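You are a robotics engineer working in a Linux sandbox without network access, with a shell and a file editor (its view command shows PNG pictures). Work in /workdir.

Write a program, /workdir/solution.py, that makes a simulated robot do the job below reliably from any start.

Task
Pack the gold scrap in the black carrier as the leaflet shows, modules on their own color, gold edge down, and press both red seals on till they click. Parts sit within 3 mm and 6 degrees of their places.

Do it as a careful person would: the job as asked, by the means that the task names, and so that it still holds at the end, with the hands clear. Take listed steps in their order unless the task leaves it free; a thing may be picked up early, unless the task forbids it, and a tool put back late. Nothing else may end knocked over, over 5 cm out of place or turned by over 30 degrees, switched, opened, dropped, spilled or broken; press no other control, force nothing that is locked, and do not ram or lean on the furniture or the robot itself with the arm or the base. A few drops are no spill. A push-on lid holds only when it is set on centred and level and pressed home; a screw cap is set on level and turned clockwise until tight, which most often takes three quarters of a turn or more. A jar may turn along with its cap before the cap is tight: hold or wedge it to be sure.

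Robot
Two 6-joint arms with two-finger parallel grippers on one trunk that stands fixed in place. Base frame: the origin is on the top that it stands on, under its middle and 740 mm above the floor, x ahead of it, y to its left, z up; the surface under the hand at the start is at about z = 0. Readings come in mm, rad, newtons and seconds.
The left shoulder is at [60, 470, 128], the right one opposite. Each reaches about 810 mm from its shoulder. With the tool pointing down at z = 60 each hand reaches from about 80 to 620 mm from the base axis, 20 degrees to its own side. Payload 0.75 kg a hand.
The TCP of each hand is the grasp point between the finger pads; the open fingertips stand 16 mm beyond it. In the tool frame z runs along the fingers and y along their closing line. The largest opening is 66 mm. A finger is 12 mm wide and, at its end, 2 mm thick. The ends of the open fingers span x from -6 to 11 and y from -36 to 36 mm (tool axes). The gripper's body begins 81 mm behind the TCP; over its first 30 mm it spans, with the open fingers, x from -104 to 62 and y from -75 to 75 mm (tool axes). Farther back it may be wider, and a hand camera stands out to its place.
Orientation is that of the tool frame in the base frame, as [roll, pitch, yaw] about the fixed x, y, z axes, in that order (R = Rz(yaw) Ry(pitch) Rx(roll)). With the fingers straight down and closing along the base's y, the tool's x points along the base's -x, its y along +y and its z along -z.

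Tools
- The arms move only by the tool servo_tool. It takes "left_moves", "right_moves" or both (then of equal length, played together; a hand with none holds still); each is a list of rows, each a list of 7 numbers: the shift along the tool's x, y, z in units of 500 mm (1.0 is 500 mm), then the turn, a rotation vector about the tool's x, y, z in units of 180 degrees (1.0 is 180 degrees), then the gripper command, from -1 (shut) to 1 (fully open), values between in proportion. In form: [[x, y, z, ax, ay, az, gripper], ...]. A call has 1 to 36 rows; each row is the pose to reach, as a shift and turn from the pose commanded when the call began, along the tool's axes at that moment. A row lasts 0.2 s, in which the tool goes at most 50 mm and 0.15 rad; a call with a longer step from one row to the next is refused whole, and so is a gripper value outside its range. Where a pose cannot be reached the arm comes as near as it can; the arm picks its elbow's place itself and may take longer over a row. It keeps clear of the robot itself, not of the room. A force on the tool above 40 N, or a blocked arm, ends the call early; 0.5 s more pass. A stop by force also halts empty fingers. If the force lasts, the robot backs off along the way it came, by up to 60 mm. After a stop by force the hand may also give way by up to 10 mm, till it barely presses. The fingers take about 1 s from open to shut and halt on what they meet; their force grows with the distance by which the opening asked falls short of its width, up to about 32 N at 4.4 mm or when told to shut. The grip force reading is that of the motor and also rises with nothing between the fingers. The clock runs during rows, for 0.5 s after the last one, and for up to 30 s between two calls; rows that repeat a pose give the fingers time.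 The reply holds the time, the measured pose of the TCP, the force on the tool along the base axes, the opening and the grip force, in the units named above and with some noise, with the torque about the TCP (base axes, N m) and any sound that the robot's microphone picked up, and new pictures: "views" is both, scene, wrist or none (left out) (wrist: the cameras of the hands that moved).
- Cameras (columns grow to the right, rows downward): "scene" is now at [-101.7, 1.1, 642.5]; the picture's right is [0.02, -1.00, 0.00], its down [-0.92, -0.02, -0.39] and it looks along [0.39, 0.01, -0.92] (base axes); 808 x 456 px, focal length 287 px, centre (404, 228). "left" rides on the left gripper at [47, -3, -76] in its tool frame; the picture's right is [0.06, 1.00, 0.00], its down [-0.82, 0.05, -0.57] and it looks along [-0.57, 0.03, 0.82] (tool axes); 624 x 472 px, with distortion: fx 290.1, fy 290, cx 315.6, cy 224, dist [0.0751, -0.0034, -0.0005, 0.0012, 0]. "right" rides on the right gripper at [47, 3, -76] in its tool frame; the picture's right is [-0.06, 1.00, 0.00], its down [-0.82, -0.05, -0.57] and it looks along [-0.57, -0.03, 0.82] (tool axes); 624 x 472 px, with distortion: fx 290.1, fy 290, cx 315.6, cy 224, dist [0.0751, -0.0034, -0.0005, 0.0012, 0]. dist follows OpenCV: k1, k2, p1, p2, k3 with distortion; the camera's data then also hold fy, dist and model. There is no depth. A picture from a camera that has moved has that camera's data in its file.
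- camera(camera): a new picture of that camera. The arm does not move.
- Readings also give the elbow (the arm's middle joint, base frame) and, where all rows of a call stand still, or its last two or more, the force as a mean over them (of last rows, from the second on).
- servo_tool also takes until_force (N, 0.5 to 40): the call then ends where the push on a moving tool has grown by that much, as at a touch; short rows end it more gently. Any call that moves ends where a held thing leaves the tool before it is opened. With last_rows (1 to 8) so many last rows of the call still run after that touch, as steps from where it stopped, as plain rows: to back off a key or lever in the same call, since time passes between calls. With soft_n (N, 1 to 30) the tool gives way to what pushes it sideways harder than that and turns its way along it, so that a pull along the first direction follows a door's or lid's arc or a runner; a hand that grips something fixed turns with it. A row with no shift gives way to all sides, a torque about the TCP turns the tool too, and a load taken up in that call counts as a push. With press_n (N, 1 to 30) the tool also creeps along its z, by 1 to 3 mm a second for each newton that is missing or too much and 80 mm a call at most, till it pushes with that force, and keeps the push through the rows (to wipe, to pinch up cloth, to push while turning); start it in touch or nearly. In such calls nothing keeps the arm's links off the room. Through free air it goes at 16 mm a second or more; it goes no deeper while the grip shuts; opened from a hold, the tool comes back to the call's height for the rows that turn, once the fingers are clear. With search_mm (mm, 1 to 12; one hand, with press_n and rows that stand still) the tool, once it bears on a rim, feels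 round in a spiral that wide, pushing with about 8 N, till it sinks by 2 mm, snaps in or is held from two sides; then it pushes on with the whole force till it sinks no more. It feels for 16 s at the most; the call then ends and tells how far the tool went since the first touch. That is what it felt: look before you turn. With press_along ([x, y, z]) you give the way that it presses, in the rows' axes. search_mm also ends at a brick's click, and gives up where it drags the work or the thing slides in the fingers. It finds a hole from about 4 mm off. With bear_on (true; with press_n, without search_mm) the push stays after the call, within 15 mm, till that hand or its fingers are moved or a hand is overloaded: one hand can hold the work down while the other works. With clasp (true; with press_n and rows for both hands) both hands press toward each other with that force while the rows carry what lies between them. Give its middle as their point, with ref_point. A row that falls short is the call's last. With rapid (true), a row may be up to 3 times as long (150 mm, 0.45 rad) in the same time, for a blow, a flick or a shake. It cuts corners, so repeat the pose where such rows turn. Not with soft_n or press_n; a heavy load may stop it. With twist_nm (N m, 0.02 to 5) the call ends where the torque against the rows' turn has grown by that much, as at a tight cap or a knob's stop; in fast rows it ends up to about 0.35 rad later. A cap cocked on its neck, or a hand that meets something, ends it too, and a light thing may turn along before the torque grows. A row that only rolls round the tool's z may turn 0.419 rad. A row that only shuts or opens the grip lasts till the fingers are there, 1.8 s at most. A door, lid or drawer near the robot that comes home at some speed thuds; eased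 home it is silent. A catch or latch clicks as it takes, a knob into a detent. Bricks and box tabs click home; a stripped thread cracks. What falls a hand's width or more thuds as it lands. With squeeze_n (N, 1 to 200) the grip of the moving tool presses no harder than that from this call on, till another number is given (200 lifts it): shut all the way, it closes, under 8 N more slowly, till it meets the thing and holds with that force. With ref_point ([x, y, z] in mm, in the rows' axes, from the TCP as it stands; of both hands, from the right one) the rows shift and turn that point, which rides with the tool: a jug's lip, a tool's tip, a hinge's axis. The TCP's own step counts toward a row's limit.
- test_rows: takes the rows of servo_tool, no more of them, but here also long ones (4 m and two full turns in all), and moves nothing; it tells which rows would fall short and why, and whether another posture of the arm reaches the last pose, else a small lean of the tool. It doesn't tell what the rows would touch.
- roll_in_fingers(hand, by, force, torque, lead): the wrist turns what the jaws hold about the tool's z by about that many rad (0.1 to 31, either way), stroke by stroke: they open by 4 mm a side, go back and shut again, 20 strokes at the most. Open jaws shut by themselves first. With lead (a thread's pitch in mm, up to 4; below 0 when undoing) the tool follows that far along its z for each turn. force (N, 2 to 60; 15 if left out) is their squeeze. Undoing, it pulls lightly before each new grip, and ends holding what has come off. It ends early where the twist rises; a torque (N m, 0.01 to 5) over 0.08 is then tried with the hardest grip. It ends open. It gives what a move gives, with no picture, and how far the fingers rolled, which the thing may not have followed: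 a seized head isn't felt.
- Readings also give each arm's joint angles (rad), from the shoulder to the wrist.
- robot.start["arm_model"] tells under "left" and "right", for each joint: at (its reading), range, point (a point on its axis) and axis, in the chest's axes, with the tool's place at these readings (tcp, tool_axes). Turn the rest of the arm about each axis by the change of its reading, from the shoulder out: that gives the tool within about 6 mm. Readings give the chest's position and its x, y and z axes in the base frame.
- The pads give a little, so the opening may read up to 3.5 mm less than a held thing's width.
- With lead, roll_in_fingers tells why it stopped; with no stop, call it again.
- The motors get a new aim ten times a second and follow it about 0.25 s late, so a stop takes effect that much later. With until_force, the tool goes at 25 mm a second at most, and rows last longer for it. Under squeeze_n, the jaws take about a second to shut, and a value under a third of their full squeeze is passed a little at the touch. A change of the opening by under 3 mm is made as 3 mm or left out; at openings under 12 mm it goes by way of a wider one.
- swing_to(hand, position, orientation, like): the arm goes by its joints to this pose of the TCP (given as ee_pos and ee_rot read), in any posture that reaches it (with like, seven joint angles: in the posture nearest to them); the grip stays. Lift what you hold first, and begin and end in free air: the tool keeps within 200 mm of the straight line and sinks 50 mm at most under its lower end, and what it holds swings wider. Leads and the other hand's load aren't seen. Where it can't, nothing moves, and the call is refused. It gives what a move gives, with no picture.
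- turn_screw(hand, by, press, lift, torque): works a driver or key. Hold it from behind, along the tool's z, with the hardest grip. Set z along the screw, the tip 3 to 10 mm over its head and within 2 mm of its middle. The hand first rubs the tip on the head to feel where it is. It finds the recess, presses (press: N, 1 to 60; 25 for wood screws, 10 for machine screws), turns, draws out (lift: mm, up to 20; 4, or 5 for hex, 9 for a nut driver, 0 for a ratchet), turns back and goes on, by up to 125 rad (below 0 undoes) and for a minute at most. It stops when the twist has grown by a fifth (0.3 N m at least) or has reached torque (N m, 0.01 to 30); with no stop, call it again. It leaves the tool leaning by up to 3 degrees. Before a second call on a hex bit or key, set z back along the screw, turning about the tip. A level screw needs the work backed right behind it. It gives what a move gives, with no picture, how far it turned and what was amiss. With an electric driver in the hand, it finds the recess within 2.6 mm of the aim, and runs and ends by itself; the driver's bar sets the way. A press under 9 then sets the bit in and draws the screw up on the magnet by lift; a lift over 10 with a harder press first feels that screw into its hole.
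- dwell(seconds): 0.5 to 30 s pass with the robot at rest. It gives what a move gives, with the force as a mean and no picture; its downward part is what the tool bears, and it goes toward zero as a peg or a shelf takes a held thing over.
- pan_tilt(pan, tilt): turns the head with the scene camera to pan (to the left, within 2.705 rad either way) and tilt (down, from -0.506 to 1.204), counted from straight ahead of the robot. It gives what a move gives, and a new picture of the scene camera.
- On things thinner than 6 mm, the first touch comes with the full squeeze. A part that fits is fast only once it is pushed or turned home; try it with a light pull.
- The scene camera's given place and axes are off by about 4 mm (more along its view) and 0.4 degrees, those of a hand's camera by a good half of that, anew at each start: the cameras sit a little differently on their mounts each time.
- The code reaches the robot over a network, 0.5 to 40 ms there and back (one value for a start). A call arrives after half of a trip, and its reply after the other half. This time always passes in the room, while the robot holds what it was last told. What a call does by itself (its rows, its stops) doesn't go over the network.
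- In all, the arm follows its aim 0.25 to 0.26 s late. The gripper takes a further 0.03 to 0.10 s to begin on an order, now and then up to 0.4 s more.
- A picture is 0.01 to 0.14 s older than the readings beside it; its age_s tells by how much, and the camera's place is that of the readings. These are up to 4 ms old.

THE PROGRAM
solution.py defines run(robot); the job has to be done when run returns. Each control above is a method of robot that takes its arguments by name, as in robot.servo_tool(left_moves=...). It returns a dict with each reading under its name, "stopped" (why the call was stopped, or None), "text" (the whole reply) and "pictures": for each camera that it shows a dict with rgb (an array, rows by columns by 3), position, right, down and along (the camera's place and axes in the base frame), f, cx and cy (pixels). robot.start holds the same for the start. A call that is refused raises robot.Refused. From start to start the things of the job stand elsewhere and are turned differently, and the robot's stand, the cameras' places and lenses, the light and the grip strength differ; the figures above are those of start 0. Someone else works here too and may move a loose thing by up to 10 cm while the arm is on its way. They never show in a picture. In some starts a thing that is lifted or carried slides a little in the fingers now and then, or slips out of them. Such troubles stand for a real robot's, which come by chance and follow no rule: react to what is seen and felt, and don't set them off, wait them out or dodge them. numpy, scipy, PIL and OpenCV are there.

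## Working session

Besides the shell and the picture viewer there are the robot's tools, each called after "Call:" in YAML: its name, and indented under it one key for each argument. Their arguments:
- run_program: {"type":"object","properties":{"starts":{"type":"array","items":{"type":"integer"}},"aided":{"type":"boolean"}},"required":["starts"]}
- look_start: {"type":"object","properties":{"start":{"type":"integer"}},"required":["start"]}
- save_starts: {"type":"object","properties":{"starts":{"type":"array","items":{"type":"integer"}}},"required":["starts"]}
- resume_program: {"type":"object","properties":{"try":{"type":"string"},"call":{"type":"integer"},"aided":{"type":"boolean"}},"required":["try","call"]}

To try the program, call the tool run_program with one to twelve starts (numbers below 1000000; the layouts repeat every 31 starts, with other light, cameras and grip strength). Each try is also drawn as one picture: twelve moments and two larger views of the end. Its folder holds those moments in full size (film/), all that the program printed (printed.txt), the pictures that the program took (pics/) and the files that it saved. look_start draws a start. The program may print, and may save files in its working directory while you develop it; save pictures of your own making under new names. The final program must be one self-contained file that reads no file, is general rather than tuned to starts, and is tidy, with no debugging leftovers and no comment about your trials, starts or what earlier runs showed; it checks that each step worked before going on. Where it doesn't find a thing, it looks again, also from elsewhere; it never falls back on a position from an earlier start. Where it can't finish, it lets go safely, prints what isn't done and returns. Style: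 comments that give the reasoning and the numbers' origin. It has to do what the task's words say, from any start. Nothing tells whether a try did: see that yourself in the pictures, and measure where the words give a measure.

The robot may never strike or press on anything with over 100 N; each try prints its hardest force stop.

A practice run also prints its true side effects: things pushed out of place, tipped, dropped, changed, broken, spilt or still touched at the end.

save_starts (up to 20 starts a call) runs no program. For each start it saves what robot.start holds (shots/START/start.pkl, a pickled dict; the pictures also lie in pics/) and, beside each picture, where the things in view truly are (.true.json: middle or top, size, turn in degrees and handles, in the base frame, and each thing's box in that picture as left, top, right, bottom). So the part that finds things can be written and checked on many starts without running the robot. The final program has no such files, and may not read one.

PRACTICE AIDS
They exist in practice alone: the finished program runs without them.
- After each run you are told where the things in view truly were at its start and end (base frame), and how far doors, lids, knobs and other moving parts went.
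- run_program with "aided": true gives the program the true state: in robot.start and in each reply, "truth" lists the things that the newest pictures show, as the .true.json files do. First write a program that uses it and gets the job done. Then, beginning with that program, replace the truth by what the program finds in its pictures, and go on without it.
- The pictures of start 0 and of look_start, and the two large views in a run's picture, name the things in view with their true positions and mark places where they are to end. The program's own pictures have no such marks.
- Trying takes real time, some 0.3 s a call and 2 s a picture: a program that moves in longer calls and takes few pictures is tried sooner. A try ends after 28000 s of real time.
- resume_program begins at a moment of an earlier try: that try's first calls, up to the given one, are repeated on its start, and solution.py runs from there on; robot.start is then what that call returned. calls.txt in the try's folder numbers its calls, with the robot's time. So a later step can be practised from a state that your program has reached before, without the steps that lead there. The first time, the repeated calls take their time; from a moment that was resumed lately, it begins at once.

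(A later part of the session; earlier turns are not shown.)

```bash
cd /workdir; ls; wc -l src/*; cat build.sh; cat src/s1_math.py src/s2_shapes.py
```

```text
__pycache__
build.sh
dev
layouts.txt
pics
runs
shots
solution.py
src
src_013
start0
v
  117 src/s1_math.py
  250 src/s2_shapes.py
  345 src/s3_vision.py
  195 src/s4_arms.py
  294 src/s5_cell.py
  138 src/s6_plan.py
  323 src/s7_job.py
 1662 total
#!/bin/sh
cd /workdir; cat src/s[0-9]*.py > solution.py
[ "$1" = final ] || cat dev/debug.py $1 >> solution.py
python3 -m py_compile solution.py && wc -l solution.py
"""Pack the gold scrap: modules, chips, keeper bar, lid and seals, in the leaflet's order.

The arms' readings are off by millimetres and degrees while the seats leave
about 1 mm of play, so nothing is placed by the readings alone.  Edge models of
the things are fitted to every picture, and one Kalman filter estimates both
where the things are and how far each joint's reading is off.

Units are mm, rad and N.  A pose is a 4x4 matrix.
"""
import functools
import itertools

import cv2
import numpy as np
from scipy.ndimage import gaussian_filter1d, maximum_filter
from scipy.spatial.distance import cdist
from scipy.spatial.transform import Rotation

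# ----------------------------------------------------------------------------
# Poses
# ----------------------------------------------------------------------------
EYE = np.eye(4)
UP = np.array([0.0, 0, 1])
DEG = np.pi / 180


def pose(rot=EYE[:3, :3], pos=(0, 0, 0)):
    T = np.eye(4)
    T[:3, :3], T[:3, 3] = rot, pos
    return T


def shift(x=0.0, y=0.0, z=0.0):
    return pose(pos=(x, y, z))


def turn(axis, angle):
    """A turn about the x (0), y (1) or z (2) axis."""
    T = np.eye(4)
    i, j = (axis + 1) % 3, (axis + 2) % 3
    T[i, i] = T[j, j] = np.cos(angle)
    T[j, i] = np.sin(angle)
    T[i, j] = -T[j, i]
    return T


def inv(T):
    return pose(T[:3, :3].T, -T[:3, :3].T @ T[:3, 3])


def apply(T, points):
    return np.asarray(points, float) @ T[:3, :3].T + T[:3, 3]


def rotvec(T):
    sine = np.array([T[2, 1] - T[1, 2], T[0, 2] - T[2, 0], T[1, 0] - T[0, 1]]) / 2
    angle = np.arctan2(norm(sine), (T[0, 0] + T[1, 1] + T[2, 2] - 1) / 2)
    return sine / np.sinc(angle / np.pi) if angle < 3 else Rotation.from_matrix(T[:3, :3]).as_rotvec()


def nudged(T, d):
    """T shifted by d[:3] and turned by d[3:] about its own origin, both in its parent's axes."""
    return pose(cv2.Rodrigues(np.array(d[3:], float))[0] @ T[:3, :3], T[:3, 3] + d[:3])


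def gap(A, B):
    """The nudge that takes B to A."""
    return np.r_[A[:3, 3] - B[:3, 3], rotvec(A[:3, :3] @ B[:3, :3].T)]


def raised(T, height):
    return shift(z=height) @ T


def flattened(T):
    """T set level on the table."""
    return shift(*T[:2, 3]) @ turn(2, np.arctan2(T[1, 0], T[0, 0]))


def norm(v):
    return np.linalg.norm(v, axis=-1)


def unit(v):
    return v / (norm(v)[..., None] + 1e-12)


# ----------------------------------------------------------------------------
# Arm kinematics (link lengths and joint ranges as robot.start["arm_model"] gives them)
# ----------------------------------------------------------------------------
DOWN = turn(1, np.pi)               # fingers down, hand camera on the robot's side
UPPER_ARM = np.array([60.0, 0, 300])
FOREARM, HAND = 300.0, 199.74
JOINT_MIN = np.array([-3.0, -1.75, 0.45, -3.0, 0.25, -3.0])  # elbow and wrist are kept off
JOINT_MAX = np.array([3.0, 1.18, 3.05, 3.0, 2.15, 3.0])      # their singular, straight poses


def forward(shoulder, q):
    upper = turn(2, q[0]) @ turn(1, q[1])
    fore = upper @ shift(*UPPER_ARM) @ turn(1, q[2]) @ shift(z=FOREARM)
    return shift(*shoulder) @ fore @ turn(2, q[3]) @ turn(1, q[4]) @ turn(2, q[5]) @ shift(z=HAND)


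def inverse(shoulder, T):
    """Elbow-up joint angles for a tool pose; out of reach, those of the stretched arm."""
    wrist = T[:3, 3] - T[:3, 2] * HAND - shoulder
    upper, bend = norm(UPPER_ARM), np.arctan2(UPPER_ARM[0], UPPER_ARM[2])
    elbow = np.arccos(np.clip((wrist @ wrist - upper ** 2 - FOREARM ** 2) / (2 * upper * FOREARM), -1, 1))
    q0 = np.arctan2(wrist[1], wrist[0])
    q1 = (np.arctan2(norm(wrist[:2]), wrist[2]) - bend
          - np.arctan2(FOREARM * np.sin(elbow), upper + FOREARM * np.cos(elbow)))
    q2 = elbow + bend
    M = (turn(2, q0) @ turn(1, q1 + q2))[:3, :3].T @ T[:3, :3]
    return np.array([q0, q1, q2, np.arctan2(M[1, 2], M[0, 2]), np.arccos(np.clip(M[2, 2], -1, 1)),
                     np.arctan2(M[2, 1], -M[2, 0])])


# ----------------------------------------------------------------------------
# What the things look like (sizes measured in close-up pictures)
# ----------------------------------------------------------------------------
# A tint weighs log(R), log(G), log(B) so that it falls across a thing's edge, from inside to
# outside.  Weights that sum to zero do not respond to shading or to shadows.
DARK = np.array([-1, -1, -1]) / 3
LIGHT = -DARK
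GREEN = np.array([-0.8, 1.0, -0.2])
BLUE = np.array([-0.8, -0.2, 1.0])
PURPLE = np.array([0.8, -1.4, 0.6])
GOLD = np.array([0.7, 0.3, -1.0])
GREY = np.array([-0.5, 0.2, 0.9])
PINK = np.array([0.8, -1.0, 0.2])
RED = np.array([1.0, -1.0, 0.0])
WHITE = np.array([-0.4, 0.0, 1.2])


def rectangle(x, y, half_x, half_y):
    return np.array([x, y]) + np.array([[1, -1], [1, 1], [-1, 1], [-1, -1]]) * [half_x, half_y]


def circle(x, y, radius, sides=24):
    a = 2 * np.pi * np.arange(sides) / sides
    return np.array([x, y]) + radius / np.cos(np.pi / sides) ** 0.5 * np.c_[np.cos(a), np.sin(a)]


def rounded(z0, z1, radius, bottom=True):
    """The (inset, height) profile of a side whose edges are rounded off."""
    a = np.linspace(0, np.pi / 2, 4)
    low = [(radius * (1 - s), z0 + radius * (1 - c)) for s, c in zip(np.sin(a), np.cos(a))]
    high = [(radius * (1 - c), z1 - radius * (1 - s)) for s, c in zip(np.sin(a), np.cos(a))]
    return (low if bottom else [(0, z0)]) + high


class Shape:
    """Solid boxes, which hide and obstruct, and sample points along the edges that show."""

    def __init__(self, colour=None, anchor=(0, 0, 0), blob=0, extent=0, period=360, spread=0.1, contrast=0.3):
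        # For searches: a patch of this colour, about blob wide, lies round the anchor.  The outline
        # reaches extent from there, repeats after period degrees and stands out by contrast.
        self.colour, self.anchor, self.blob, self.extent = colour, np.array(anchor, float), blob, extent
        self.period, self.spread, self.contrast = period, np.array([spread, spread, 0.3]), contrast
        self.boxes = np.zeros((0, 6))      # middle and half size
        self.samples = np.zeros((0, 19))   # point, tangent, both faces' normals, outward, tint, line
        self.lines = 0

    def box(self, x, y, half_x, half_y, z0, z1):
        self.boxes = np.vstack([self.boxes, [x, y, (z0 + z1) / 2, half_x, half_y, (z1 - z0) / 2]])

    def edge(self, a, b, normal_1, normal_2, out, tint, step, frame=EYE):
        """An edge shows where just one of its two faces is turned to the camera."""
        a, b = np.array(a, float), np.array(b, float)
        count = max(1, int(round(norm(b - a) / step)))
        points = a + ((np.arange(count) + 1) / (count + 1))[:, None] * (b - a)
        axes = np.array([unit(b - a), normal_1, normal_2, unit(np.array(out, float))]) @ frame[:3, :3].T
        rest = np.tile(np.r_[axes.ravel(), tint, self.lines], (count, 1))
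        self.samples = np.vstack([self.samples, np.c_[apply(frame, points), rest]])

    def prism(self, corners, profile, tint, step=3.0, frame=EYE):
        """The outline of a convex body; with a profile of one point, of a flat patch."""
        profile = np.array(profile, float)
        rise = np.diff(profile, axis=0)
        slopes = np.vstack([[0, -1], unit(np.c_[rise[:, 1], rise[:, 0]]), [0, 1]])
        along = unit(np.roll(corners, -1, 0) - corners)
        sides = np.c_[along[:, 1], -along[:, 0]]
        for i, side in enumerate(sides):
            a, b = corners[i], corners[(i + 1) % len(corners)]
            for (inset, z), below, above in zip(profile, slopes, slopes[1:]):
                n1, n2 = np.r_[side * below[0], below[1]], np.r_[side * above[0], above[1]]
                self.edge(np.r_[a - inset * side, z], np.r_[b - inset * side, z], n1, n2,
                          n1 + n2 + 1e-3 * np.r_[side, 0], tint, step, frame)
            if profile[-1, 1] - profile[0, 1] > 6 and (len(corners) > 4 or len(profile) == 2):
                n1, n2 = np.r_[sides[i - 1], 0], np.r_[side, 0]
                self.edge(np.r_[a, profile[0, 1]], np.r_[a, profile[-1, 1]], n1, n2, n1 + n2, tint, step, frame)
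            self.lines += len(corners) == 4 or i % 6 == 5

    def patch(self, corners, z, tint, step=3.0, frame=EYE):
        self.prism(corners, [(0, z)], tint, step, frame)

    def surface(self, step=5.0):
        """Points all over the solid boxes, for clearance checks."""
        parts = []
        for box in self.boxes:
            axes = [np.linspace(-1, 1, int(np.ceil(2 * h / step)) + 1) for h in box[3:]]
            grid = np.stack(np.meshgrid(*axes), -1).reshape(-1, 3)
            parts.append(box[:3] + grid[abs(grid).max(1) == 1] * box[3:])
        return np.vstack(parts)


# The carrier's frame: the origin under its middle, x toward the chips.
FLOOR = 8.0
SLOT_X = -100.0 + 20 * np.arange(6)     # three green stripes, then three blue ones
SLOT_TOP, SLOT_END = 26.0, 67.5
PAD_X = {"large chip": 48.0, "small chip": 99.0}
PAD_Y, PAD_TOP, GUIDE_TOP = 38.0, 13.45, 20.0
CHIP_HALF = {"large chip": 24.5, "small chip": 17.5}
BAR_X, HOLE_X, POST_TOP = -50.0, 63.0, 52.0
STUD_X, STUD_TOP, SEAL_SEAT = 152.0, 24.5, 13.2
MODULES = ("green module", "blue module")
MODULE_HALF, MODULE_HEIGHT = 66.6, 30.0
PINS, PLATE_TOP = 3.3, 7.1              # heights on a chip
BAR_HEIGHT, SEAL_HEIGHT, SEAL_RADIUS = 15.6, 16.6, 8.6
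LID_TOP, HANDLE_TOP, TAB_TOP = 56.0, 74.0, 4.0
RACK_Y, RACK_FLOOR = -65.0 + 26 * np.arange(6), 8.0
PEDESTAL_TOP = 16.0                     # the chips wait on foam blocks
LEAFLET_LEAN = 30 * DEG
TABLE_X, TABLE_Y = (-80, 720), 720      # as far as either arm can work


# Each shape's colour, used to seed searches, is (log R/G, log B/G, log brightness) less the table's.
def carrier_shape():
    s = Shape((-0.10, 0.21, -0.76), (0, 0, FLOOR), 250, 190, 360, 0.06)
    s.box(0, 0, 168, 84, 0, FLOOR)
    s.prism(rectangle(0, 0, 168, 84), rounded(0, FLOOR, 2.0), DARK, 6)
    for i, x in enumerate(SLOT_X):
        s.patch(rectangle(x, 0, 6.05, 50), FLOOR, GREEN if i < 3 else BLUE, 4)
    for side in (-1, 1):
        s.box(BAR_X, side * 63.5, 62, 7.5, FLOOR, SLOT_TOP)
        s.box(BAR_X + side * HOLE_X, 0, 3, 3, FLOOR, POST_TOP)
        s.box(side * STUD_X, 0, 4, 4, FLOOR, STUD_TOP)
        for kind, tint in (("large chip", PURPLE), ("small chip", LIGHT)):
            x, half = PAD_X[kind], CHIP_HALF[kind]
            s.box(x, side * PAD_Y, half - 6, half - 6, FLOOR, PAD_TOP)
            s.patch(rectangle(x, side * PAD_Y, half - 6, half - 6), PAD_TOP, tint)
            for cx, cy in rectangle(x, side * PAD_Y, half - 1.25, half - 1.25):
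                s.box(cx, cy, 4.75, 4.75, FLOOR, GUIDE_TOP)
    return s


def rack_shape():
    """The wooden rack with its modules in it."""
    s = Shape((0.05, -0.02, -0.7), (0, 0, RACK_FLOOR), 150, 105, 180, 0.1)
    s.box(0, 0, 72, 79, 0, RACK_FLOOR)
    s.prism(rectangle(0, 0, 72, 79), [(0, 0), (0, RACK_FLOOR)], DARK, 8)
    for side in (-1, 1):
        s.box(side * 55, 0, 6, 79, RACK_FLOOR, 20)
    for y in RACK_Y:
        s.prism(rectangle(0, y, MODULE_HALF, 1.3), [(0, RACK_FLOOR), (0, RACK_FLOOR + MODULE_HEIGHT)], DARK, 8)
    return s


def module_shape(tint, colour):
    s = Shape(colour, (0, 0, MODULE_HEIGHT), 18, 67, 180, 0.22, 0.4)
    s.box(0, 0, MODULE_HALF, 0.65, 0, MODULE_HEIGHT)
    s.box(0, 0, MODULE_HALF - 6, 1.9, 8, 21)
    lit = (tint + LIGHT) / 2
    for side in (-1, 1):
        for end in (-1, 1):
            a, b = (0, side * 0.65, MODULE_HEIGHT), (end * MODULE_HALF, side * 0.65, MODULE_HEIGHT)
            s.edge(a, b, UP, (0, side, 0), (0, side, 0), tint, 4)
            s.edge(a, b, -UP, (0, side, 0), (0, side, 0), lit, 6)
            s.lines += 1

        def mark(start, end, depth, out, tint, step):
            # The glossy face mirrors its surroundings when seen more than 60 degrees off its normal.
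            s.edge((start[0], side * depth, start[1]), (end[0], side * depth, end[1]),
                   (0, side * 0.87, -0.5), (0, 0, 0), out, tint, step)

        for end in (-1, 1):
            mark((end * MODULE_HALF, 6), (end * MODULE_HALF, MODULE_HEIGHT), 0, (end, 0, 0), tint, 3)
            s.lines += 1
        mark((-64, 5.1), (64, 5.1), 0.7, UP, GOLD, 6)
        s.lines += 1
        for x in 15.75 * np.arange(-3.5, 4):    # the black packages
            mark((x - 5.5, 21), (x + 5.5, 21), 0.65, -UP, lit, 11)
            mark((x - 5.5, 8), (x - 5.5, 21), 1.3, (1, 0, 0), lit, 13)
            mark((x + 5.5, 8), (x + 5.5, 21), 1.3, (-1, 0, 0), lit, 13)
        s.lines += 1
    return s


def chip_shape(half, tint):
    s = Shape((0.13, -0.29, -0.40), (0, 0, 8), half, 1.4 * half, 90, 0.08, 0.2)
    s.box(0, 0, half, half, PINS, PLATE_TOP)
    s.box(0, 0, half - 2, half - 2, 0, PINS)
    s.prism(rectangle(0, 0, half, half), [(0, PINS), (0, PLATE_TOP)], tint)
    s.prism(rectangle(0, 0, 0.547 * half, 0.547 * half), [(0, PLATE_TOP), (0, 8)], GOLD, 2.5)
    return s


def bar_shape():
    s = Shape((0.52, 0.34, -0.40), (0, 0, BAR_HEIGHT), 100, 70, 180, 0.2)
    s.box(0, 0, 70, 7.9, 0, BAR_HEIGHT)
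    s.prism(rectangle(0, 0, 70, 7.9), [(0, 0), (0, BAR_HEIGHT)], PINK)
    for side in (-1, 1):
        s.patch(circle(side * HOLE_X, 0, 3.75, 12), BAR_HEIGHT, DARK)
    return s


def lid_shape():
    s = Shape((-0.04, 0.10, -0.35), (0, 0, LID_TOP), 170, 170, 180, 0.05)
    s.box(0, 0, 130, 79, 0, LID_TOP)
    s.box(0, 0, 35, 9, LID_TOP, HANDLE_TOP)
    s.prism(rectangle(0, 0, 34.7, 8.9), rounded(LID_TOP - 1.5, HANDLE_TOP, 3.0), DARK)
    for side in (-1, 1):
        s.box(side * 148, 0, 18, 16, 0, TAB_TOP)
        s.prism(rectangle(side * 148, 0, 18, 16.1), [(0, 0), (0, TAB_TOP)], DARK)
    return s


def seal_shape():
    s = Shape((1.13, 0.07, -0.74), (0, 0, 0.7 * SEAL_HEIGHT), 20, 15, 1, 0.3, 0.7)
    s.box(0, 0, SEAL_RADIUS - 1, SEAL_RADIUS - 1, 0, SEAL_HEIGHT)
    s.prism(circle(0, 0, SEAL_RADIUS), [(0, 0), (0, SEAL_HEIGHT)], RED, 2.5)
    return s


def leaflet_shape():
    """A board that leans back; the origin is the middle of its front edge on the table."""
    s = Shape((-0.06, 0.13, 0.06), (15, 0, 30), 400, 230, 150, 0.05, 0.15)
    for z in range(0, 265, 15):
        front = (z + 5) * np.tan(LEAFLET_LEAN)
        s.box((front + 195) / 2, 0, (195 - front) / 2, 211, z, z + 15)
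    face = turn(1, LEAFLET_LEAN - np.pi / 2)
    for side in (-1, 1):
        s.edge((0, side * 210, 0), (160, side * 210, 0), (0, 0, 1), (0, 0, -1), (0, side, 0), WHITE, 5, face)
        s.lines += 1
    s.edge((0, -210, 0), (0, 210, 0), (0, 0, 1), (0, 0, -1), (-1, 0, 0), WHITE, 10, face)
    return s


# One finger's outline as the hand camera sees it, in the tool frame with y from the finger's pad.
FINGER = np.array([[18.29, 24.11, -34.79], [7.95, 2.0, 16.0], [7.95, -0.05, 16.0], [-1.7, -0.1, 16.0],
                   [-28.52, 7.43, -57.33]])
TIP = np.array([3.0, 0, 16])            # the middle between the fingertips
OPEN = 66.0


def fingers_shape():
    """The open fingers' sharp edges: they tell how the hand camera really sits on its mount."""
    s = Shape()
    for side in (-1, 1):
        for a, b, out in (((16.8, 20.96, -27.5), (8.77, 3.72, 12.5), (1, 0, 1)),
                          ((7.9, -0.01, 16.0), (2.6, -0.08, 15.95), (0, -1, 0)),
                          ((-3.64, 0.46, 10.5), (-25.95, 6.71, -50.3), (0, -1, 0))):
            a, b = (np.array([a, b]) + (0, OPEN / 2, 0)) * (1, side, 1)
            s.edge(a, b, (0, 0, 1), (0, 0, -1), np.multiply(out, (1, side, 1)), DARK, norm(b - a) / 20)
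            s.lines += 1
    return s


SHAPES = {"carrier": carrier_shape(),
          "green module": module_shape(GREEN, (-0.55, -0.20, -0.9)),
          "blue module": module_shape(BLUE, (-0.35, 0.55, -0.8)),
          "large chip": chip_shape(CHIP_HALF["large chip"], PURPLE),
          "small chip": chip_shape(CHIP_HALF["small chip"], GREY),
          "bar": bar_shape(), "lid": lid_shape(), "seal": seal_shape(),
          "rack": rack_shape(), "leaflet": leaflet_shape(), "fingers": fingers_shape()}
```

```bash
cd /workdir; cat src/s3_vision.py
```

```text
# ----------------------------------------------------------------------------
# Estimation
# ----------------------------------------------------------------------------
# Standard deviations of a pose: x, y, z, then turns about x, y, z.
RESTING = np.array([6, 6, 0.2, 0.001, 0.001, 0.08])     # on a level support, place roughly known
PROPPED = np.array([6, 6, 6, 0.2, 0.2, 0.2])            # may lie askew
PUSHED = np.array([6, 6, 0, 0, 0, 0.08])                # added when a thing may have been moved
FIXED = np.full(6, 1e-4)


class Filter:
    """One Gaussian over all unknowns, which come in blocks of six."""

    def __init__(self, like=None):
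        self.x, self.P = (like.x.copy(), like.P.copy()) if like else (np.zeros(0), np.zeros((0, 0)))

    def add(self, sigma):
        block = np.arange(6) + len(self.x)
        self.x, self.P = np.pad(self.x, (0, 6)), np.pad(self.P, (0, 6))
        self.loosen(block, sigma)
        return block

    def loosen(self, block, sigma):
        self.P[block, block] += np.square(sigma)

    def forget(self, block, sigma, keep=0.0):
        self.x[block] *= keep
        self.P[block] *= keep
        self.P[:, block] *= keep
        self.loosen(block, np.multiply(sigma, np.sqrt(1 - keep ** 2)))

    def accept(self, fit):
        prior = self.P[np.ix_(fit.active, fit.active)]
        gain = np.linalg.solve(prior, self.P[fit.active]).T
        self.x = self.x + gain @ (fit.x - self.x)[fit.active]
        self.P = self.P - gain @ (prior - fit.covariance) @ gain.T
        self.P = (self.P + self.P.T) / 2


class Thing:
    """Something with a shape, on the table or riding on a parent (an arm or the carrier)."""

    def __init__(self, kalman, kind, T, sigma=RESTING, parent=None):
        self.kalman, self.kind, self.shape = kalman, kind, SHAPES[kind]
        self.block = kalman.add(sigma)
        self.base, self.parent = T, parent
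        self.packed = self.lost = self.clicked = False

    def put(self, T, sigma, parent=None):
        self.base, self.parent = T, parent
        self.kalman.forget(self.block, sigma)

    def local(self, x=None):
        return nudged(self.base, (self.kalman.x if x is None else x)[self.block])

    def world(self, x=None):
        return self.local(x) if self.parent is None else self.parent.world(x) @ self.local(x)

    def centre(self, x=None):
        return apply(self.world(x), self.shape.boxes[0, :3])

    def unknowns(self):
        return self.block if self.parent is None else np.r_[self.block, self.parent.unknowns()]


def hidden(points, eye, boxes, grow):
    """Which points have one of the boxes between them and the eye."""
    ray = eye - points
    ray[abs(ray) < 1e-9] = 1e-9
    half = boxes[:, 3:] + grow
    a = (boxes[:, :3] - half - points[:, None]) / ray[:, None]
    b = (boxes[:, :3] + half - points[:, None]) / ray[:, None]
    enter, leave = np.minimum(a, b).max(2), np.maximum(a, b).min(2)
    return ((enter < leave) & (leave * norm(ray)[:, None] > 3) & (enter < 1)).any(1)


def camera_pose(picture):
    axes = np.array([picture["right"], picture["down"], picture["along"]]).T
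    return pose(Rotation.from_matrix(axes).as_matrix(), picture["position"])


class View:
    """A picture, and the camera's pose as a function of the unknowns."""

    def __init__(self, picture, placed, unknowns):
        self.rgb = picture["rgb"].astype(np.float32)
        self.focal = np.array([picture["f"], picture.get("fy", picture["f"])])
        self.centre = np.array([picture["cx"], picture["cy"]])
        self.dist = picture.get("dist", np.zeros(5))
        self.world, self.unknowns = placed, unknowns
        self.free = np.ones(self.rgb.shape[:2], np.uint8)

    def project(self, points):
        xy = points[..., :2] / np.maximum(points[..., 2:], 1)
        x, y = xy[..., 0], xy[..., 1]
        k1, k2, p1, p2 = self.dist[:4]
        r = np.minimum(x * x + y * y, 6)
        skew = np.stack([2 * p1 * x * y + p2 * (r + 2 * x * x), p1 * (r + 2 * y * y) + 2 * p2 * x * y], -1)
        return (xy * (1 + k1 * r + k2 * r * r)[..., None] + skew) * self.focal + self.centre

    def sample(self, image, uv, border=cv2.BORDER_REPLICATE):
        return cv2.remap(image, np.clip(uv, -1e4, 1e4).astype(np.float32), None, cv2.INTER_LINEAR, borderMode=border)

    def logs(self, blur):
        return np.log(cv2.GaussianBlur(self.rgb, (0, 0), blur) + 8)

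    def mask_fingers(self, mount, width):
        for side in (-1, 1):
            outline = np.vstack([np.linspace(a, b, 12) for a, b in zip(FINGER, FINGER[1:])])
            outline = np.vstack([[27, 60, -44], [27, 14, -44], outline])
            uv = self.project(apply(inv(mount), (outline + (0, width / 2, 0)) * (1, side, 1)))
            far = self.centre[0] + side * 700
            polygon = np.vstack([[far, uv[0, 1]], uv, [uv[-1, 0], 700], [far, 700]])
            cv2.fillPoly(self.free, [np.round(polygon).astype(np.int32)], 0)
        self.free = cv2.erode(self.free, np.ones((7, 7), np.uint8))

    def outline(self, shape, X, others=(), masked=True):
        """The edge samples that should show at pose X in the camera's frame; pixels; outward normals."""
        rows = shape.samples
        eye = inv(X)[:3, 3]
        back = eye - rows[:, :3]
        rows = rows[((rows[:, 6:9] * back).sum(1) > 0) != ((rows[:, 9:12] * back).sum(1) > 0)]
        points = apply(X, rows[:, :3])
        uv = self.project(points)
        size = np.array(self.free.shape[::-1])
        keep = (points[:, 2] > 20) & (uv > 3).all(1) & (uv < size - 4).all(1)
        if masked:
            pixel = np.clip(np.round(uv).astype(int), 0, size - 1)
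            keep &= self.free[pixel[:, 1], pixel[:, 0]] > 0
        if keep.any() and len(shape.boxes):
            keep[keep] = ~hidden(rows[keep, :3], eye, shape.boxes, -0.4)
        for Y, boxes in others:
            if keep.any():
                keep[keep] = ~hidden(apply(inv(Y), points[keep]), inv(Y)[:3, 3], boxes, 0.6)
        rows, uv = rows[keep], uv[keep]
        along = unit(self.project(apply(X, rows[:, :3] + 0.05 * rows[:, 3:6])) - uv)
        normal = np.c_[along[:, 1], -along[:, 0]]
        out = self.project(apply(X, rows[:, :3] + 0.05 * rows[:, 12:15])) - uv
        return rows, uv, normal * np.sign((out * normal).sum(1))[:, None]

    def edges(self, uv, normal, tint, reach):
        """How far along each normal the tint falls most, in pixels, and by how much it falls."""
        steps = np.arange(-reach - 4, reach + 4.1, 0.5)
        line = uv[:, None] + steps[:, None] * normal[:, None]
        along = np.c_[-normal[:, 1], normal[:, 0]][:, None]
        profile = sum(self.sample(self.rgb, line + d * along) for d in (-1.3, 0, 1.3)) / 3
        smooth = gaussian_filter1d(profile, 1.5, axis=1)
        level = (np.log(smooth + 8) * tint[:, None]).sum(2)
        fall = np.minimum(level[:, 5:-11] - level[:, 11:-5], 1.0) * (1 - 0.3 * (steps[8:-8] / reach) ** 2)
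        i, k = np.arange(len(uv)), fall.argmax(1) + 8
        # The logarithm would pull a blurred edge to its darker side, so the fine place comes
        # from the plain colour difference between the two sides.
        contrast = smooth[i, k - 4] - smooth[i, k + 4]
        slope = -(gaussian_filter1d(profile, 1.6, axis=1, order=1) * contrast[:, None]).sum(2)
        near = k[:, None] + np.arange(-3, 4)
        k = near[i, slope[i[:, None], near].argmax(1)]
        a, b, c = slope[i, k - 1], slope[i, k], slope[i, k + 1]
        fine = np.clip(0.5 * (a - c) / np.minimum(a - 2 * b + c, -1e-6), -1, 1)
        return steps[k] + 0.5 * fine, fall.max(1) * ((b >= a) & (b >= c))

    def table_colour(self):
        logs, valid, _ = self.from_above(np.array([330.0, 0, 0]), 400, 8)
        logs = logs[valid] if valid.sum() > 50 else np.log(self.rgb[::8, ::8] + 8).reshape(-1, 3)
        colours = np.c_[logs[:, 0] - logs[:, 1], logs[:, 2] - logs[:, 1], logs.mean(1)]
        colours = colours[colours[:, 2] >= np.median(colours[:, 2])]    # the table is bright,
        colours = colours[colours[:, 1] <= np.median(colours[:, 1])]    # and yellower than paper or the lid
        return np.median(colours, 0)

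    def from_above(self, middle, radius, cell):
        """The picture laid out on the level plane through middle: log colours, validity, points."""
        span = np.arange(-int(radius / cell), int(radius / cell) + 1) * cell
        grid = middle + np.stack([*np.meshgrid(span, span), np.zeros((len(span),) * 2)], -1)
        points = apply(inv(self.world()), grid)
        uv = self.project(points)
        blur = 0.5 * cell * self.focal[0] / norm(middle - self.world()[:3, 3])
        colours = self.sample(cv2.GaussianBlur(self.rgb, (0, 0), max(blur, 0.5)), uv)
        valid = (self.sample(self.free, uv, cv2.BORDER_CONSTANT) > 0) & (points[..., 2] > 20)
        return np.log(colours + 8), valid, grid


class Fit:
    """The unknowns that best explain a thing's edges in a picture, given what was known before."""

    def __init__(self, kalman, view, thing, around, guess=None):
        self.view, self.thing, self.x = view, thing, kalman.x.copy()
        self.active = np.unique(np.r_[view.unknowns, thing.unknowns()])
        self.prior_x, self.covariance = kalman.x[self.active], kalman.P[np.ix_(self.active, self.active)]
        self.prior = np.linalg.inv(self.covariance)
        self.hits = self.share = self.evidence = self.expected = 0
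        if guess is not None:
            self.solve(*view.outline(thing.shape, inv(view.world()) @ guess), 1000)
        # From a guess or from a wide search, edges are sought ever closer (in pixels).
        for reach in (None, 4, 3, 2, 2) if guess is None else (10, 7, 5, 4, 3, 2, 2):
            others = [(inv(view.world(self.x)) @ t.world(self.x), t.shape.boxes) for t in around if t is not thing]
            rows, uv, normal = view.outline(thing.shape, self.relative(self.x), others, thing.kind != "fingers")
            self.expected = len(rows)
            if len(rows) < 6:
                return
            if reach is None:
                every = len(rows) // 130 + 1
                self.search(rows[::every], uv[::every], normal[::every], self.unclaimed(around))
                continue
            offset, fall = view.edges(uv, normal, rows[:, 15:18], reach)
            clear = fall > 0.06             # about three times the grain of a dim picture
            miss = self.solve(rows[clear], (uv + offset[:, None] * normal)[clear], normal[clear], reach)
        hit = abs(miss) < 0.9
        self.hits = int(hit.sum())
        self.share = self.hits / (self.expected + 3)    # a mere scrap of outline counts less
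        line = rows[:, 18].astype(int)                  # in the evidence, short and long lines weigh alike
        self.evidence = (np.minimum(fall, 0.3) / 0.3 / np.bincount(line)[line])[clear][hit].sum()
        moved = self.x[self.active] - self.prior_x
        self.surprise = np.sqrt(moved @ self.prior @ moved)

    def unclaimed(self, around):
        """Where the picture's edges may be this thing's: not on the fingers, nor on the next module's rim."""
        free = self.view.free | (self.thing.kind == "fingers")
        for other in around:
            if other is not self.thing and other.kind in MODULES and self.thing.kind in MODULES:
                rim = np.linspace((-MODULE_HALF, 0, MODULE_HEIGHT), (MODULE_HALF, 0, MODULE_HEIGHT), 12)
                rim = apply(inv(self.view.world(self.x)) @ other.world(self.x), rim)
                cv2.polylines(free, [np.round(self.view.project(rim[rim[:, 2] > 20])).astype(np.int32)], False, 0, 7)
        return free

    def search(self, rows, uv, normal, free):
        """Try poses all over the filter's doubt, breed from those that lie on edges, and keep the best."""
        chain, X = self.chain(), self.relative(self.x)
        doubt = chain @ self.covariance @ chain.T
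        root = np.linalg.cholesky(doubt + 1e-14 * np.eye(6))
        pixels = self.misses(rows, uv, normal)[1] @ root        # how far one deviation moves each sample
        if norm(pixels).max() < 1:
            return
        line = rows[:, 18].astype(int)
        weight = np.bincount(line)[line] ** -0.5
        points, random = rows[:, :3] @ X[:3, :3].T, np.random.default_rng(0)
        tries = np.vstack([np.zeros(6), 1.4 * random.normal(size=(1500, 6))])
        for blur in (2.4, 1.6, 1.0, 0.7):
            d = tries @ root.T
            turned = np.einsum("nij,kj->nki", Rotation.from_rotvec(d[:, 3:]).as_matrix(), points)
            at = self.view.project(turned + (X[:3, 3] + d[:, :3])[:, None])
            logs, step = self.view.logs(blur), 1.5 * blur * normal
            fall = ((self.view.sample(logs, at - step) - self.view.sample(logs, at + step)) * rows[:, 15:18]).sum(2)
            fall *= self.view.sample(free, at, cv2.BORDER_CONSTANT)
            # Three deviations from the expected pose must be paid for with a tenth of the outline.
            score = np.clip(fall / 0.3, 0, 1) @ weight / weight.sum() - (tries ** 2).sum(1) / 90
            best = tries[np.argsort(-score)[:20]]
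            spread = np.linalg.cholesky(np.linalg.inv(4 * np.eye(6) + pixels.T @ pixels / len(rows) / (blur / 2) ** 2))
            tries = np.vstack([best, np.repeat(best, 25, 0) + random.normal(size=(500, 6)) @ spread.T])
        self.x[self.active] += self.covariance @ chain.T @ np.linalg.solve(doubt, root @ best[0])

    def relative(self, x):
        return inv(self.view.world(x)) @ self.thing.world(x)

    def chain(self):
        """How the thing's pose before the camera changes with each unknown."""
        X = self.relative(self.x)
        return np.array([gap(self.relative(self.x + d), X) for d in np.eye(len(self.x))[self.active] * 1e-5]).T * 1e5

    def misses(self, rows, uv, normal):
        """How far the model's edges lie beyond the found ones, and how that changes with the pose."""
        X = self.relative(self.x)
        points = apply(X, rows[:, :3])
        miss = ((self.view.project(points) - uv) * normal).sum(1)
        by_point = np.stack([((self.view.project(points + d) - uv) * normal).sum(1) - miss
                             for d in np.eye(3) * 1e-3], 1) * 1e3
        return miss, np.c_[by_point, np.cross(points - X[:3, 3], by_point)]

    def solve(self, rows, uv, normal, reach):
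        chain = self.chain()
        line = rows[:, 18].astype(int)
        # Grain is 0.3 px a sample; light and blur shift a whole line by some 0.25 px.
        variance = 0.3 ** 2 + 0.25 ** 2 * np.bincount(line, minlength=1)[line]
        for tighter in (1, 2, 3, 4):
            miss, jacobian = self.misses(rows, uv, normal)
            jacobian = jacobian @ chain
            weight = 1 / (1 + (miss * tighter / (1.5 * reach)) ** 2) ** 2 / variance
            self.covariance = np.linalg.inv(self.prior + jacobian.T @ (jacobian * weight[:, None]))
            self.x[self.active] -= self.covariance @ (self.prior @ (self.x[self.active] - self.prior_x)
                                                      + jacobian.T @ (weight * miss))
        return miss


def seeds(view, shape, height, middle, radius, around):
    """Where, on the level plane at this height, the shape's colour is densest; the best first."""
    cell = 2.0
    logs, valid, grid = view.from_above(np.r_[middle[:2], height], radius, cell)
    valid &= (grid[..., 0] > TABLE_X[0]) & (grid[..., 0] < TABLE_X[1]) & (abs(grid[..., 1]) < TABLE_Y)
    colours = np.stack([logs[..., 0] - logs[..., 1], logs[..., 2] - logs[..., 1], logs.mean(2)], -1)
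    off = (colours - view.table_colour() - shape.colour) / shape.spread
    size = max(3, int(shape.blob / cell))
    density = cv2.GaussianBlur(np.exp(-0.5 * (off ** 2).sum(2)) * valid, (0, 0), size / 3.5)
    peaks = (density == maximum_filter(density, size // 2 + 1)) & (density > 0.08)
    points = grid[peaks][np.argsort(-density[peaks])]
    eye = view.world()[:3, 3]
    for thing in around:
        back = inv(thing.world())
        points = points[~hidden(apply(back, points), apply(back, eye), thing.shape.boxes, -1.0)]
    return points


def match(view, shape, seed, turns, radius):
    """Slide the shape's outline, in each of these orientations, round a seed: best (score, pose)."""
    camera = view.world()
    eye = camera[:3, 3]
    cell = max(norm(seed - eye) / view.focal[0], shape.extent / 120, radius / 60)
    reach = int(radius / cell)
    logs, valid, _ = view.from_above(seed, radius + 1.7 * shape.extent + 8 * cell, cell)
    middle, levels, best = len(valid) // 2, {}, (0.0, shift(*seed) @ turns[0] @ shift(*-shape.anchor))

    def window(image, at):
        return image[at[1] - reach:at[1] + reach + 1, at[0] - reach:at[0] + reach + 1]

    def lay(points):
        return (eye + (points - eye) * ((seed[2] - eye[2]) / (points[:, 2] - eye[2]))[:, None] - seed)[:, :2] / cell

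    for rotation in turns:
        T = shift(*seed) @ rotation @ shift(*-shape.anchor)
        rows, _, _ = view.outline(shape, inv(camera) @ T, masked=False)
        rows = rows[::len(rows) // 120 + 1]
        at = lay(apply(T, rows[:, :3]))
        along = unit(lay(apply(T, rows[:, :3] + 0.05 * rows[:, 3:6])) - at)
        normal = np.c_[along[:, 1], -along[:, 0]]
        normal *= np.sign(((lay(apply(T, rows[:, :3] + 0.05 * rows[:, 12:15])) - at) * normal).sum(1))[:, None]
        ends = np.round(np.stack([at - 1.1 * normal, at + 1.8 * normal], 1)).astype(int) + middle
        score = np.zeros((2 * reach + 1,) * 2, np.float32)
        for (inner, outer), tint in zip(np.clip(ends, reach, 2 * middle - reach), rows[:, 15:18]):
            key = tint.tobytes()
            if key not in levels:
                levels[key] = np.where(valid, logs @ tint.astype(np.float32), np.nan) / shape.contrast
            fall = window(levels[key], inner) - window(levels[key], outer)
            score += np.fmin(np.fmax(fall, 0), 1)           # what the fingers hide counts nothing
        row, column = np.unravel_index(score.argmax(), score.shape)
        if score.max() / (len(rows) + 3) > best[0]:
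            best = (score.max() / (len(rows) + 3), shift((column - reach) * cell, (row - reach) * cell) @ T)
    return best


def align(view, shape, T, radius, span):
    """The best match within radius of pose T and span degrees about the upright: coarse, then fine."""
    step = min(15.0, 500 / shape.extent)                    # turns the outline's ends by about 9 mm
    for _ in range(2):
        angles = np.arange(-(span // step), span // step + 1) * step * DEG
        turns = [turn(2, a) @ pose(T[:3, :3]) for a in angles]
        score, T = match(view, shape, apply(T, shape.anchor), turns, radius)
        radius, span, step = 8 + 0.2 * radius, min(span, step), step / 3
    return score, T
```

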